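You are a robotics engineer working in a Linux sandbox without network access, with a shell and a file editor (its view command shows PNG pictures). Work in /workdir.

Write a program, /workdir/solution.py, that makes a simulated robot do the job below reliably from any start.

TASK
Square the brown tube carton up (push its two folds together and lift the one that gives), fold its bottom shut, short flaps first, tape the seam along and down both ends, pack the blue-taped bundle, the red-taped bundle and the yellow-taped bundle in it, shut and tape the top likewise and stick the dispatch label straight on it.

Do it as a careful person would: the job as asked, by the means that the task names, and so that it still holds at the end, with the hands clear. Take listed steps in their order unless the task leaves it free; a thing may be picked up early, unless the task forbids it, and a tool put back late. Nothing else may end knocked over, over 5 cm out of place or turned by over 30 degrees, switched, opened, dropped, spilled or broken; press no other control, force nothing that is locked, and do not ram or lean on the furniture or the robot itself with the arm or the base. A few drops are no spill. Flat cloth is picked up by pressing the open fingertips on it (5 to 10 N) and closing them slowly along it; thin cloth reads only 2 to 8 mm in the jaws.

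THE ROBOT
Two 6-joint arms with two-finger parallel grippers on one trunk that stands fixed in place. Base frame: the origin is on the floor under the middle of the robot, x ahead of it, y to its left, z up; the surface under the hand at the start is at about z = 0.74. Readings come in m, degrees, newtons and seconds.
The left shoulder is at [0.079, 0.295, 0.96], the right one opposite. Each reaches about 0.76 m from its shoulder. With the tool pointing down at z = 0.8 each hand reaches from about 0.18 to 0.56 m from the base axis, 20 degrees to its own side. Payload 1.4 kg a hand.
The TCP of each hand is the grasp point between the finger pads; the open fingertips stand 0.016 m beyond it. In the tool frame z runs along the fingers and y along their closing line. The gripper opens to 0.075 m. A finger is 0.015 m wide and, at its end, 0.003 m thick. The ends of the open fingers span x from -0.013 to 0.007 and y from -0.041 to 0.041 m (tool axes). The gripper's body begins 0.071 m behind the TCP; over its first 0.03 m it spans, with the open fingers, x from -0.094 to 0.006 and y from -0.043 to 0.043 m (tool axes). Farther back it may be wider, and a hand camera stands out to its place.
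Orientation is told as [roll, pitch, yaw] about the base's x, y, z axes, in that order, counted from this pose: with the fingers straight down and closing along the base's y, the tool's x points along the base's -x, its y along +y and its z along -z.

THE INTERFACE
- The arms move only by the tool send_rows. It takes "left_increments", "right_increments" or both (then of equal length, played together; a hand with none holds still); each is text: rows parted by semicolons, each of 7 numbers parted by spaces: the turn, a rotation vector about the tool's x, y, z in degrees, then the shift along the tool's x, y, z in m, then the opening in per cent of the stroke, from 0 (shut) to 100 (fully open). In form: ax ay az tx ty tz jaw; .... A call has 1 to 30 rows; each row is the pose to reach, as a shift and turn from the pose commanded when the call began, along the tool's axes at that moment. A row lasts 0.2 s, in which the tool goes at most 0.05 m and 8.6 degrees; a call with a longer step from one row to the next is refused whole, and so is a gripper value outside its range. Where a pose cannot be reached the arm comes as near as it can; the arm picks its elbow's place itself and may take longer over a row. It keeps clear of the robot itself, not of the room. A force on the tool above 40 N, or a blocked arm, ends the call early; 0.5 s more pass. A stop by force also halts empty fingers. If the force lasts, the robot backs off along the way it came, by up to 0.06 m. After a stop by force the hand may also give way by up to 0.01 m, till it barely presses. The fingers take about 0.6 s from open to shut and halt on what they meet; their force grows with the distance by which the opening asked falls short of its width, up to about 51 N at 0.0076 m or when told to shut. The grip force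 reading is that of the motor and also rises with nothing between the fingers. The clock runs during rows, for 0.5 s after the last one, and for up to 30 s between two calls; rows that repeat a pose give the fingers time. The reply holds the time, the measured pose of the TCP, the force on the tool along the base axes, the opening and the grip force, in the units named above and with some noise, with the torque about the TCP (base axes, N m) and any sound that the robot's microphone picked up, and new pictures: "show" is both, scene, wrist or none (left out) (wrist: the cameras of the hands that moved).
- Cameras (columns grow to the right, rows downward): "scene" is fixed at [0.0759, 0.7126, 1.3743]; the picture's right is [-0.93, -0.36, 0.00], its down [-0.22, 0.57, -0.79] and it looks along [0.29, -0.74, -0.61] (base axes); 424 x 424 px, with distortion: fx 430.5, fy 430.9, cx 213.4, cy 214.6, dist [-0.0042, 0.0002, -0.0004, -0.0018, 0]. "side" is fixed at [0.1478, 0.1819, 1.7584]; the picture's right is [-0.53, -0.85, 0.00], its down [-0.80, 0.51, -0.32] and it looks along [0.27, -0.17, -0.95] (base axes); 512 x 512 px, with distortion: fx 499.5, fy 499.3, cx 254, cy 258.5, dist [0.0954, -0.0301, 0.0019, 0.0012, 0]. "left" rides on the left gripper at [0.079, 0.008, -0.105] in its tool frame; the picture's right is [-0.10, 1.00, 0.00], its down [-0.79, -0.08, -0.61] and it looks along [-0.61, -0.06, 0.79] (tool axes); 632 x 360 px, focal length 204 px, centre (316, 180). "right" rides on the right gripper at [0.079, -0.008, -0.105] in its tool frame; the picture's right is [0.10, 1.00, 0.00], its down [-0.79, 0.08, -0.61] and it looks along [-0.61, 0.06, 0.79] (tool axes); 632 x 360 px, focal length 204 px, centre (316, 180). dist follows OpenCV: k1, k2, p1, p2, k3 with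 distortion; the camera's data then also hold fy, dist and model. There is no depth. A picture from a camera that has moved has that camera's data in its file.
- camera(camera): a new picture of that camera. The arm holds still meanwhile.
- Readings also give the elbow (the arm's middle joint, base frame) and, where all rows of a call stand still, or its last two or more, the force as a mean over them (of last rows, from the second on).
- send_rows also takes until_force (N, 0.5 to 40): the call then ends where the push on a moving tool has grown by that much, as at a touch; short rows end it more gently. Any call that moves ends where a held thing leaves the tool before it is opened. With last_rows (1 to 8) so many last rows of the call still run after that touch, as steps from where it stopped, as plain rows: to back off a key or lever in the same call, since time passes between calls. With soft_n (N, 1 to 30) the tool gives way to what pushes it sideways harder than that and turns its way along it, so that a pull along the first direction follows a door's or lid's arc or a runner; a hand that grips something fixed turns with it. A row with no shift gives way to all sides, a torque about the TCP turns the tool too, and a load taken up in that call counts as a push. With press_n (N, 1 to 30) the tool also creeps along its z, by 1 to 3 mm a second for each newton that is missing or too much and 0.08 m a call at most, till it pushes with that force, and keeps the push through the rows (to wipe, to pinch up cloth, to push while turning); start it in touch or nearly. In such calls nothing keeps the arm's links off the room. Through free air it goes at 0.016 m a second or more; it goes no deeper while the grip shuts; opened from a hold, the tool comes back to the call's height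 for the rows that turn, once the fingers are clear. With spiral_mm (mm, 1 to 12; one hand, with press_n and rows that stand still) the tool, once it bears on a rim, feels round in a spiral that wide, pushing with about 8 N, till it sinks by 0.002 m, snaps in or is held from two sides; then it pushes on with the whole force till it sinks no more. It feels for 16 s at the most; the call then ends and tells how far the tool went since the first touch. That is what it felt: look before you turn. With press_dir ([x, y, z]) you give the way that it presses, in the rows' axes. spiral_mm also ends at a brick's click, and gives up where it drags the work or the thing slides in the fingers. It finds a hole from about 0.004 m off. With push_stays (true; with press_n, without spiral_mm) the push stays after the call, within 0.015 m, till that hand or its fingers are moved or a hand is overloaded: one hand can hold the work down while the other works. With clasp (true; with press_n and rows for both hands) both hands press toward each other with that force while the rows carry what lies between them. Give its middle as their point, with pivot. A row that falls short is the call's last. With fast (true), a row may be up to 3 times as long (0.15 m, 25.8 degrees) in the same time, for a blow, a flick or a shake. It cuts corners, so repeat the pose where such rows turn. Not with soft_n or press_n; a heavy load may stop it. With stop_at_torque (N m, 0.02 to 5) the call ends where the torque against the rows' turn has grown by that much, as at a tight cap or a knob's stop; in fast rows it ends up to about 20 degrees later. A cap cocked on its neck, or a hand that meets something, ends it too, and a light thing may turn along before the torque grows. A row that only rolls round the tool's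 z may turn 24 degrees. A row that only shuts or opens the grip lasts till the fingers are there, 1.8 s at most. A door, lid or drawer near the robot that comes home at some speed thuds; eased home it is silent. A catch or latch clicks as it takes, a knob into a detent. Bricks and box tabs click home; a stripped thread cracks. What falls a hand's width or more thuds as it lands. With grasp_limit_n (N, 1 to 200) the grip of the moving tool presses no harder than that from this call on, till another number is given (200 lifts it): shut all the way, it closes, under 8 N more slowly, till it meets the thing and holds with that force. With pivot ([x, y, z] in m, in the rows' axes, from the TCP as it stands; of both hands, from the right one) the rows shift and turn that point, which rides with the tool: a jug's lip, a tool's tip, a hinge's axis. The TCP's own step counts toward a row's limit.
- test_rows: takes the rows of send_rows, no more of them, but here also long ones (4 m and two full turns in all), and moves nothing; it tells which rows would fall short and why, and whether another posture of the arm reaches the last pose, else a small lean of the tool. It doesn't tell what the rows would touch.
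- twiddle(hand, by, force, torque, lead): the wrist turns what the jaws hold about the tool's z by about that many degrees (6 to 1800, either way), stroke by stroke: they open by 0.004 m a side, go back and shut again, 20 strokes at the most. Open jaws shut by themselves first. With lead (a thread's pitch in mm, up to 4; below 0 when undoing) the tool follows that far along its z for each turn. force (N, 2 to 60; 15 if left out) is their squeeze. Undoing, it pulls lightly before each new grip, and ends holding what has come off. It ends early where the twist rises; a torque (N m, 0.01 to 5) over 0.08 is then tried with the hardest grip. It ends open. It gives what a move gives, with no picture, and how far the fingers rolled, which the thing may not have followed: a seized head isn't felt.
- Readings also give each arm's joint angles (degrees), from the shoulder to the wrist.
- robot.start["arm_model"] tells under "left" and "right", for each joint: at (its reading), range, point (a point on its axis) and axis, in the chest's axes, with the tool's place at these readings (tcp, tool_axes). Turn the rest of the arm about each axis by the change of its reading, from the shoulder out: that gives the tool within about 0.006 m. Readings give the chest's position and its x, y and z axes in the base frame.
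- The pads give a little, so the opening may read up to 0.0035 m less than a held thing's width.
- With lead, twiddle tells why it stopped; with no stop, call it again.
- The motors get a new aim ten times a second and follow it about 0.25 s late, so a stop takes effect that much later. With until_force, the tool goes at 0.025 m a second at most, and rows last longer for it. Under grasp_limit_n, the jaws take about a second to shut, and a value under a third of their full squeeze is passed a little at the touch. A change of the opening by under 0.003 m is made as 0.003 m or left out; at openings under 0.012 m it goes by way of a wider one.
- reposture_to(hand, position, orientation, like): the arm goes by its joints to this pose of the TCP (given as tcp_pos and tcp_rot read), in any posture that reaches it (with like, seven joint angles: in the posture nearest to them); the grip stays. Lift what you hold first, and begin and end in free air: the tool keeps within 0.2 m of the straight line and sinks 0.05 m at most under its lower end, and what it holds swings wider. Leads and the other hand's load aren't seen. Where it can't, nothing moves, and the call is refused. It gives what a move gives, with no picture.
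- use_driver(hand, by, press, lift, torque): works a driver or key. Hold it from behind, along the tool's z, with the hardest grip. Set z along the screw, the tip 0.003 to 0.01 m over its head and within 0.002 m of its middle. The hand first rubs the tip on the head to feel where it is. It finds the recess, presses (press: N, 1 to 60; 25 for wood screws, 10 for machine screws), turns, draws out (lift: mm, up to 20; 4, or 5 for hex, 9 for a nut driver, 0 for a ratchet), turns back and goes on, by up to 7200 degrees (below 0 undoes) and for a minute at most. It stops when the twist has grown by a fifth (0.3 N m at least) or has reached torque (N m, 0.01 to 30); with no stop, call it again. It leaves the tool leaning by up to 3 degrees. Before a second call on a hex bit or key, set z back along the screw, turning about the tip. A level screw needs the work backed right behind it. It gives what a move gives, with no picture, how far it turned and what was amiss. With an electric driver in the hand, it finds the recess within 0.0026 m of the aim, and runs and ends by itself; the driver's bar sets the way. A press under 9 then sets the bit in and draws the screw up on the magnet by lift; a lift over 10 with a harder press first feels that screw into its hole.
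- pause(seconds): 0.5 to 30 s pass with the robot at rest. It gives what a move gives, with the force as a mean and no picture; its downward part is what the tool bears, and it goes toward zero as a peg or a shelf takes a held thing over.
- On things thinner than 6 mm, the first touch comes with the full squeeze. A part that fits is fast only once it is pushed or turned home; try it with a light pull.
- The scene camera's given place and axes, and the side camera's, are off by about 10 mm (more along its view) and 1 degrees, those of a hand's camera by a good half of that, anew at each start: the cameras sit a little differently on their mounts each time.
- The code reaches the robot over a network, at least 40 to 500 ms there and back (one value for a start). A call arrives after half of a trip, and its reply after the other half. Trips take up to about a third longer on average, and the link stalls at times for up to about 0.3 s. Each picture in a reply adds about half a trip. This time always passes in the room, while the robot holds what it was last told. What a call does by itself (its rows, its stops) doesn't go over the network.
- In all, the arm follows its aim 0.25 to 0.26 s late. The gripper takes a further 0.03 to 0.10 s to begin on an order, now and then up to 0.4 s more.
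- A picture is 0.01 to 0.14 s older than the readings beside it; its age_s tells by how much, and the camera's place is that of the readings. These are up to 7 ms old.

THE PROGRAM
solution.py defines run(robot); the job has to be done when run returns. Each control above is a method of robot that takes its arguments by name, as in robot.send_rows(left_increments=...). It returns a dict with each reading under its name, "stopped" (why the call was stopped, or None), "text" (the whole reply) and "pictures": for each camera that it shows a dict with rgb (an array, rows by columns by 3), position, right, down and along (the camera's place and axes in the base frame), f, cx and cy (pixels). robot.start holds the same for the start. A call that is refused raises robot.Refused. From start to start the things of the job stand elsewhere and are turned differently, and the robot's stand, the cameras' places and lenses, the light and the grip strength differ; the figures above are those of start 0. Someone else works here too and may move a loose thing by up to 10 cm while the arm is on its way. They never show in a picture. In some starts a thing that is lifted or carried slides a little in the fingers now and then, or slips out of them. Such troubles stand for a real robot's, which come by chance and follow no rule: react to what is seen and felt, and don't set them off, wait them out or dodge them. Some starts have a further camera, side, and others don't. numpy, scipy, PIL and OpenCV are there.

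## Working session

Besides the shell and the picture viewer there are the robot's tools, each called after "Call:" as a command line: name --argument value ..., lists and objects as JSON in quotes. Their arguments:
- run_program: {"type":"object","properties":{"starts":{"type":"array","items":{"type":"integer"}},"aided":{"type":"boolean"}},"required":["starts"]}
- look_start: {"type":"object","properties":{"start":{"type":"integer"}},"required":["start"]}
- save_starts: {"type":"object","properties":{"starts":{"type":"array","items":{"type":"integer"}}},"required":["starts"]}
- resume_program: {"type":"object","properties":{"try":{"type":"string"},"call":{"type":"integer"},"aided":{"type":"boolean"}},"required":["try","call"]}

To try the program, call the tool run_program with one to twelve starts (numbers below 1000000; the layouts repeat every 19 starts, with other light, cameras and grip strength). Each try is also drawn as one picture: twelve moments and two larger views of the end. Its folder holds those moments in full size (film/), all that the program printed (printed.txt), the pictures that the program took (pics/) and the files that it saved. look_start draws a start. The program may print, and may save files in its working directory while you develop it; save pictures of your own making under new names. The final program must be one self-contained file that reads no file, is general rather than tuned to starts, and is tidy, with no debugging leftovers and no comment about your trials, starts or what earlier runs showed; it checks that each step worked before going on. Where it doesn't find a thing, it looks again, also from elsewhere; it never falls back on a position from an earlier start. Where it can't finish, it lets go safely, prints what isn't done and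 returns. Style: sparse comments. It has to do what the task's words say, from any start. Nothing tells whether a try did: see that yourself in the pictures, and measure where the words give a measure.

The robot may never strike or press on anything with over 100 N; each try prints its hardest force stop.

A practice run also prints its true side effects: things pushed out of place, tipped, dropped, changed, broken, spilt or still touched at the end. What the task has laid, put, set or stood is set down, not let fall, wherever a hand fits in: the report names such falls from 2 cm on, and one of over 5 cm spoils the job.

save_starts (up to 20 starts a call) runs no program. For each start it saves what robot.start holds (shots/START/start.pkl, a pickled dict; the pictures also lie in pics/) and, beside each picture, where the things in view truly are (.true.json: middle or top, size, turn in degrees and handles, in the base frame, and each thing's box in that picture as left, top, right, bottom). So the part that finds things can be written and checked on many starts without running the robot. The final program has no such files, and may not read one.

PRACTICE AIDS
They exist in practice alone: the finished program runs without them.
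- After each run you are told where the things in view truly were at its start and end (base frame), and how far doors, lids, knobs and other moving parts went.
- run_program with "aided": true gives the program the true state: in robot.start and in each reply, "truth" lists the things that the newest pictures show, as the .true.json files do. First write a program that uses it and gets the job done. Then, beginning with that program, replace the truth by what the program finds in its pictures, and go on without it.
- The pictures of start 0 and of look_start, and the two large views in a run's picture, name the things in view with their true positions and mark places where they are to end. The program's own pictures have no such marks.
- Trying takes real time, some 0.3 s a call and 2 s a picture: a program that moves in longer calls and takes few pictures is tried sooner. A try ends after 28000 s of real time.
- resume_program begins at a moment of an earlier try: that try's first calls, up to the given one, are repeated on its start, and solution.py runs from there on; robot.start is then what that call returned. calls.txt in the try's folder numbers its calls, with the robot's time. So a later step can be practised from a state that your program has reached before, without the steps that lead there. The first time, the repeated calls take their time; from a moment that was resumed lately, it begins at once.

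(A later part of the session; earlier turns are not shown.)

View /workdir/v/m.png

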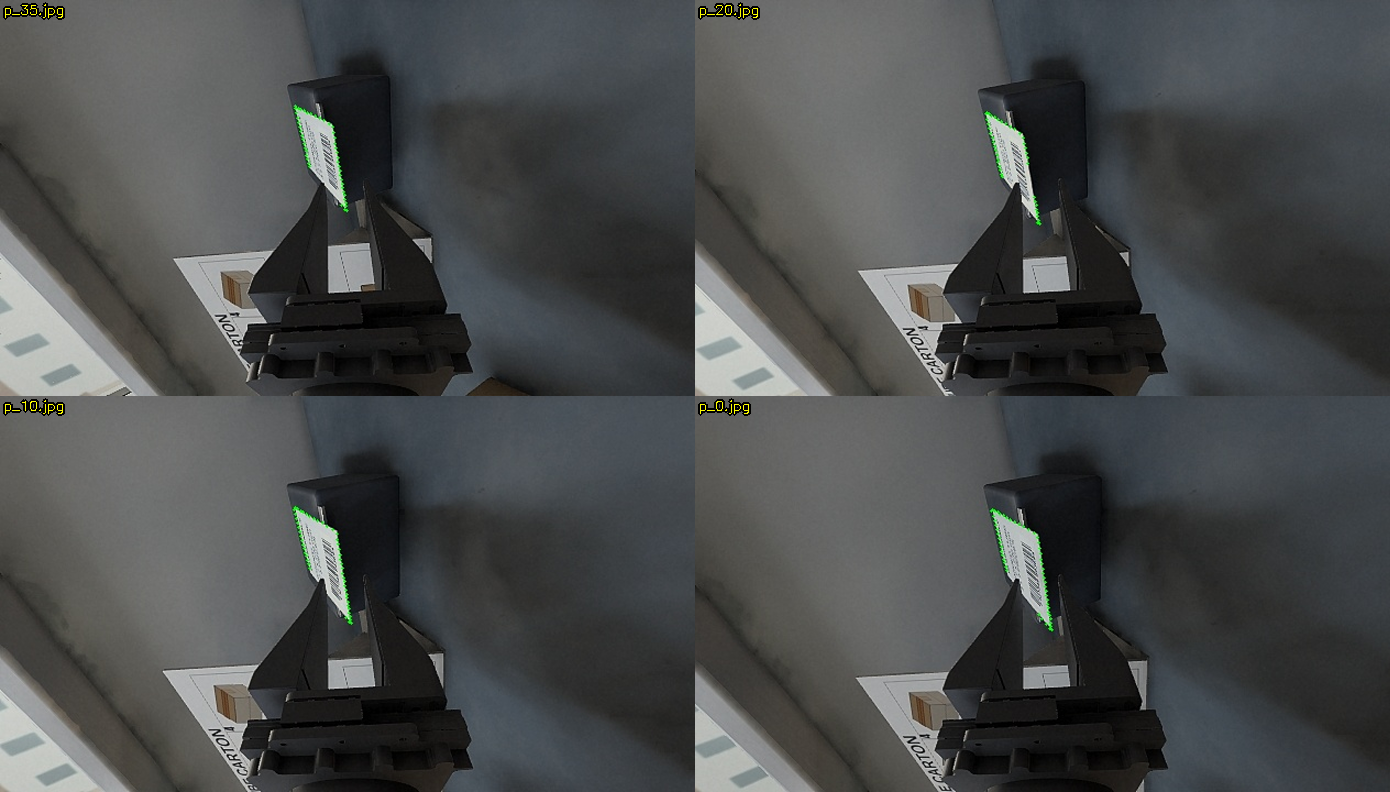

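```bash
cd /workdir && ls && wc -l src/*.py
```

```text
__pycache__
col.py
cr.py
crop.py
cs.py
dev
dry.py
e1.py
e2.py
ed.py
er.py
exp
feas.py
fing.py
fitk.py
gfit.py
gfit2.py
go.py
ins.py
lay.py
lg
lib.py
mk.sh
mont.py
old
ov.py
p.py
pc.py
pics
plan.py
py
reg.py
rg
rs.py
runs
shots
sm.py
solution.py
src
start0
study.py
study2.py
sv.py
t.py
t0.py
t1.py
t2.py
t3.py
t4.py
t5.py
th.py
tl
tl.py
tp.py
tq.py
ty.py
v
   197 src/10_geometry.py
   180 src/20_arm.py
   192 src/30_motion.py
   226 src/40_sight.py
   138 src/50_things.py
   232 src/60_looking.py
   325 src/65_planning.py
   273 src/70_opening.py
   450 src/80_closing.py
   249 src/90_packing.py
    16 src/95_run.py
  2478 total
```

```bash
cd /workdir && cat src/90_packing.py
```

```text
# ---------------------------------------------------------------- turning the carton over

class Turning(Taping):
    @plan(swing=(-20, 10, 50), left_lean=(50, 65, 78), camera=EITHER, right_lean=(40, 55, 68))
    def toppling(self, carton, c):
        foot = carton.wall(3).along(CARD / 2, 0, -carton.height)

        def left(angle, height, out=0.0):
            return with_point(TIP, foot.turned(ry(angle)) @ vec(out, 0, height), foot.R @ aim(180 + c.swing, c.left_lean, 90 * sign(c.camera)))

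        def right(angle, out=0.0):
            return with_point(TIP, foot.turned(ry(angle)) @ vec(-0.167 - out, 0, 0.155), foot.R @ ry(0.3 * angle) @ aim(0, c.right_lean))

        lying = Lying(carton.at.turned(rz(180)).along(y=0.2), 90, OPEN, True)
        lefts = left(column(0, 20, 45, 80, 82), column(0.045, 0.045, 0.15, 0.155, 0.24), column(0.03, 0, 0, 0, 0))
        ease = least(self.ease(self.stance("left", lefts), self.stance("right", right(column(0, 20, 45, 45, 45), column(0.03, 0, 0, 0, 0)), 90)),
                     self.room(Box(foot, (-0.17, -0.125, 0), (0.185, 0.125, 0.17))), self.room(Box(foot, (-0.1, -0.125, 0.1), (0.12, 0.125, 0.25))),
                     self.support(Box(foot, (0, -0.11, 0), (0.185, 0.11, 0))) + 5)
        return SimpleNamespace(ease=ease, left=left, right=right, lying=lying, ready={"left": (left(0, 0.045, 0.03), 0), "right": (right(0, 0.03), 90)})

    def topple(self):
        """The right hand tips the carton over; the left first stops its foot, then catches it and lets it down."""
        m, upright = self.prepare(self.toppling), self.carton
        first = vec(0, 5, 10, 15, 20)
        self.move(0.05, left=m.left(0, 0.045, 0.003), right=m.right(0, 0.004))
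        self.move(0.05, left=m.left(first, 0.045), right=m.right(first))
        self.move(0.12, left=[m.left(20, 0.045, 0.02), m.left(45, 0.15)])
        self.move(0.05, right=m.right(vec(25, 30, 35, 40, 45)))
        self.move(0.06, left=[m.left(vec(55, 65), 0.15), m.left(vec(72, 80), 0.155), m.left(82, 0.24)])
        self.place(m.lying)
        self.review(HANDS, upright)

    def lay_down(self):
        def uses(carton):
            return [(self.toppling, carton), (self.grasping, Lying(carton.at.turned(rz(180)).along(y=0.2), 90, OPEN, True), "right")]

        if self.well_placed(uses, 10, self.sliding, self.slide, x=(0.3, 0.43, 0.6), y=(-0.32, -0.13, 0.1), yaw=(140, 178, 215)):
            self.topple()

    def turn_over(self):
        self.persist(lambda: isinstance(self.carton, Lying), self.lay_down)


# ---------------------------------------------------------------- packing

# The hand's way in: its place along the carton, its height over the table, and its shares of the lean and of the way to a slot.
WAY_IN = np.array([(-0.015, 0.265, 1, 0), (-0.015, 0.225, 1, 0), (0.004, 0.215, 0.75, 0), (0.002, 0.185, 0, 0), (0, 0.13, 0, 0),
                   (0, 0.09, 0, 0.46), (0, 0.055, 0, 1), (0, 0.036, 0, 1)])


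class Packing(Turning):
    @plan(lean=(10, 20, 24), near_tilt=(3, 10, 17, 1), far_tilt=(-26, -18, -12, 1), middle_tilt=(-14, -2, 6, 1))
    def packing(self, carton, c):
        slots = (0.041, c.near_tilt), (-0.047, c.far_tilt), (-0.003, c.middle_tilt)

        def put(slot, along, height, leant, aside):
            across, tilt = slots[slot]
            return carton.at @ Pose(vec(along, aside * across, height), rx(aside * tilt) @ aim(180, leant * c.lean))

        above = self.stance("left", put(0, *WAY_IN[[0, 2, 3]].T[..., None]))
        inside = [self.stance("left", put(slot, *WAY_IN[6:].T[..., None])) for slot in range(3)]
        ease = least(*map(self.ease, [above, *inside]), *[15 + arm.gap(carton.leaf(k), FINGERS) for arm in inside for k in range(4)])
        return SimpleNamespace(ease=ease, put=put, ready={"left": (put(0, *WAY_IN[0]), 0)})

    def put_in(self, bundle, slot):
        if self.best(self.taking, self.at[bundle.name], bundle, lean=(0, 0, 0)).ease < 5:
            self.park(bundle)
        self.lift(bundle, self.taking, bundle, lean=(0, 0, 0))
        m, meant = self.prepare(self.packing), self.grips[bundle.name]
        self.check_grip(bundle)
        way = (m.put(slot, *WAY_IN.T) @ meant.inv() @ self.grips[bundle.name]).listed()
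        self.move(0.06, left=way[:-1])
        self.set_down(bundle, way[-1], 62)
        self.move(0.1, left=[way[-1].along(z=-0.04), m.put(slot, 0, vec(0.14, 0.2, 0.245), vec(0, 0.25, 0.75), 0)])
        if not self.shows_inside(bundle):
            self.look_for(bundle)
            raise Trouble("the %s is not in the carton" % bundle.name)
        self.packed.append(bundle.name)

    def advance_packing(self, bundle, slot):
        if self.carton.bulk().distance(self.at[bundle.name].p[None] + 0.03 * UP) < -0.01:
            self.stand_by(self.best(self.packing, self.carton))
            if self.shows_inside(bundle):
                del self.boxes[bundle.name]
                return self.packed.append(bundle.name)
            self.look_for(bundle)
        elif self.stands_well(lambda carton: [(self.packing, carton)], 3, **FOLDING_SPOTS):
            self.put_in(bundle, slot)

    def shows_inside(self, bundle):
        points = self.carton.at @ vec(*np.meshgrid(np.arange(-0.1, 0.1, 0.005), np.arange(-0.075, 0.076, 0.005)), 0.035)
        return (evidence(self.shoot("left"), bundle.colour, points) > 0.3).sum() > 6

    def pack(self):
        self.packed = []
        for slot, bundle in enumerate(BUNDLES):
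            self.persist(lambda: bundle.name in self.packed, lambda: self.advance_packing(bundle, slot))


# ---------------------------------------------------------------- labelling

LABEL_BALLS = np.array([(x, y, LABEL_HEIGHT - 0.008 - 0.35 * (x + 0.045), 0.016) for x in (-0.02, 0.01, 0.04) for y in (-0.024, 0, 0.024)])
NIPPED = vec(0.012 - LABEL_HALF[0], 0, 0)


class Labelling(Packing):
    @plan(swing=(-35, 0, 35, 8), lean=(58, 70, 80), camera=EITHER, end=EITHER, along=(-0.04, 0, 0.04, 8), pad_yaw=(-180, 0, 180, 0), pad_lean=(5, 35, 65))
    def labelling(self, carton, hand, c):
        place = carton.frame @ Pose(vec(c.along, 0.038, CARD / 2), rz(90 + 90 * sign(c.end)))

        def grip(lean, ahead=0.0, up=0.0):
            return with_point(TIP, NIPPED + vec(ahead, 0, up), aim(c.swing, lean, 90 * sign(c.camera)))

        def taken(back=0.0, up=0.0):
            return self.at[LABEL.name] @ grip(c.lean, -back, LABEL_HEIGHT + up)

        def laid(ahead, up, slid=Pose()):
            return place @ slid.inv() @ grip(c.lean - 5, ahead - 0.005, up)

        def pad(up):
            return place @ with_point(TIP, vec(0.025, 0, up), aim(c.pad_yaw, c.pad_lean))

        taking = self.stance(hand, taken(column(0.035, 0, 0.04), column(0.01, 0, 0.07)), 35)
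        laying = self.stance(hand, laid(column(0.02, 0, -0.04), column(0.09, 0.006, 0.025)))
        ease = least(self.ease(taking, avoid=[carton.bulk()], without=[LABEL.name]), 10 + laying.gap(carton.bulk(), FINGERS),
                     self.ease(laying, self.stance(OTHER[hand], pad(column(0.11, 0, 0)), 30)))
        return SimpleNamespace(ease=ease, grip=grip, taken=taken, laid=laid, pad=pad, place=place, ready={hand: (taken(0.035, 0.01), 35)})

    def label_shows(self, views, at):
        """The fit of a label that lies flat at about this pose, or None."""
        fit = adjust(lambda v: LABEL.shapes(at @ spot(*v, z=-LABEL_HEIGHT)), (0, 0, 0), (0.01, 0.01, 5), views, (20, 10, 5, 3))
        return fit if fit.share > 0.5 and fit.matched > 20 else None

    def label_in_hand(self, hand, flat):
        """How the drooping label is shifted and turned in the fingers."""
        def sheet(v):
            at = flat @ spot(*v[:3], z=0) @ Pose(NIPPED, ry(v[3]) @ rx(v[4]))
            edges = [at @ vec(x, vec(-1, 1) * LABEL_HALF[1], -v[5] * x * x) for x in np.linspace(-0.012, 0.102, 4)]
            return [("white", [np.vstack(pair) for pair in zip(edges, edges[1:])])]

        other = OTHER[hand]
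        self.peer(other, flat.p, slope=(45, 70, 89), distance=(0.17, 0.22, 0.4), avoid=self.wary(0.03))
        fit = adjust(sheet, (0, 0, 0, 0, 0, 1), (0.004, 0.004, 5, 8, 6, 1), self.views_of_load(hand, other, *self.fixed), (20, 10, 5, 3))
        return spot(*fit.values[:3], z=0) if fit.share > 0.6 and fit.matched > 20 else Pose()

    def take_label(self, hand, m):
        self.stand_by(m)
        if not self.check(LABEL, hand):
            return False
        at = self.at[LABEL.name]
        seen = adjust(lambda v: LABEL.shapes(at @ spot(*v)), np.zeros(4), (0.008, 0.008, 2, 0.006), self.shoot(hand), (8, 4, 3))
        self.at[LABEL.name] = at @ spot(*seen.values)
        self.exact(**{hand: m.taken(-self.deeper)})
        self.grip(hand, 0)
        self.move(0.06, **{hand: m.taken(vec(0.01, 0.04, 0.05), vec(0.015, 0.07, 0.12))})
        self.hold(hand, m.grip(m.c.lean, up=LABEL_HEIGHT), LABEL_BALLS)
        if self.label_shows(self.views_of_load(hand, hand, *self.fixed), self.at[LABEL.name].moved(z=LABEL_HEIGHT)):
            self.hold(hand)
            self.deeper = (self.deeper + 0.005) % 0.02
            return False
        self.label = "in hand"
        return True

    def lay_label(self, hand, m):
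        """One hand lays the label down, far end first, and lets go of it once the other presses on it."""
        other = OTHER[hand]
        self.go(hand, m.laid(0.02, 0.09), 0.15)
        self.grip(other, 30)
        slid = self.label_in_hand(hand, self.tool(hand) @ m.grip(90).inv())
        self.go(other, m.pad(0.11))
        self.inspect(HANDS)
        m = self.suited(self.labelling, self.carton, hand, m.c)
        self.label = "laid"
        self.hold(hand)
        self.move(0.04, **{hand: m.laid(vec(0.02, 0.017, 0.012, 0.006, 0), vec(0.09, 0.06, 0.04, 0.02, 0.006), slid)})
        self.move(0.06, **{other: [m.pad(0.03), m.pad(0.004), pushing(other, m.pad(0), -5 * UP)]})
        self.grip(hand, 20)
        self.move(0.04, **{hand: m.laid(vec(-0.025, -0.04), vec(0.012, 0.025), slid)})
        self.move(0.06, **{other: [m.pad(0.003), m.pad(0.09)]})
        self.rest(other, hand)

    def advance_label(self):
        carton = self.carton
        if self.label == "laid":
            return self.wipe(carton.frame @ self.label_place)
        if self.label == "on feeder":
            self.labeller = max(HANDS, key=lambda hand: self.best(self.labelling, carton, hand).ease)
        hand, m = self.labeller, self.best(self.labelling, carton, self.labeller, **self.label_grip)
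        if self.label == "on feeder" and m.ease < 5:
            for hand in HANDS:
                goal, ease = self.best_spot(lambda at: [(self.labelling, carton.but(at=at), hand), (self.sliding, carton, at)],
                                            x=(0.3, carton.at.p[0], 0.6), y=(-0.3, carton.at.p[1], 0.25), yaw=(100, carton.at.yaw % 360, 200))
                if ease > m.ease + 5:
                    return self.slide(goal)
        if self.label == "in hand" or self.take_label(self.labeller, m):
            self.label_grip = {name: getattr(m.c, name) for name in ("swing", "lean", "camera")}
            self.label_place = carton.frame.inv() @ m.place
            self.lay_label(self.labeller, m)

    def stick(self):
        self.label, self.label_grip, self.deeper = "on feeder", {}, 0.0
        self.persist(lambda: self.label == "rubbed down", self.advance_label, 8)
        place = self.carton.frame @ self.label_place
        self.rest("left")
        self.peer("right", place.p, slope=(50, 75, 89), avoid=self.wary(0.03))
        fit = self.label_shows(self.shoot("right", *self.fixed), place)
        if not fit or abs(fit.values[2]) > 8:
            raise Trouble("the label does not lie straight on the carton")

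    @plan(turn=(-25, 0, 25), end=EITHER, lean=(-10, 15, 45), hold_at=(-0.1, 0, 0.1, 1), hold_yaw=(-180, 0, 180, 0), hold_lean=(10, 45, 65))
    def wiping(self, carton, hand, place, c):
        def pad(along, up):
            return place @ with_point(TIP, vec(along * sign(c.end), 0, up), aim(90 - 90 * sign(c.end) + c.turn, c.lean))

        def steady(up):
            return carton.frame @ with_point(TIP, vec(c.hold_at, -0.068, up), aim(c.hold_yaw, c.hold_lean))

        arms = self.stance(hand, pad(column(0.05, 0.05, -0.05), column(0.05, 0, 0)), 75), self.stance(OTHER[hand], steady(column(0.05, 0, 0)))
        return SimpleNamespace(ease=self.ease(*arms), pad=pad, steady=steady, ready={hand: (pad(0.045, 0.05), 25), OTHER[hand]: (steady(0.05), 0)})

    def wipe(self, place):
        """One hand steadies the carton while the other rubs the label down."""
        hand = max(HANDS, key=lambda hand: self.best(self.wiping, self.carton, hand, place).ease)
        other, m = OTHER[hand], self.best(self.wiping, self.carton, hand, place)
        self.stand_by(m)
        self.move(0.08, **{other: [m.steady(0.006), pushing(other, m.steady(0.002), -5 * UP)]})
        self.bear_down(other, 10)
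        for jaw in (25, 70):
            self.move(0.08, jaw={hand: jaw}, **{hand: [m.pad(0.048, 0.015), m.pad(0.048, 0.003)]})
            self.move(0.05, **{hand: [pushing(hand, m.pad(vec(0.048, -0.052), 0), -4 * UP), m.pad(-0.052, 0.015)]})
        self.move(0.08, **{hand: m.pad(0.045, 0.05), other: [m.steady(0.006), m.steady(0.05)]})
        self.label = "rubbed down"

    def gun_at_home(self):
        far, turned = self.at[GUN.name].gap(self.homes[GUN.name]) if GUN.name in self.homes else (0, 0)
        return far < 0.025 and turned < 12

    def finish(self):
        self.persist(self.gun_at_home, lambda: self.bring_gun(self.homes[GUN.name]))
        self.rest()

    def give_up(self):
        for step in (self.free_hands, self.finish):
            try:
                step()
            except (Trouble, self.robot.Refused):
                pass
```

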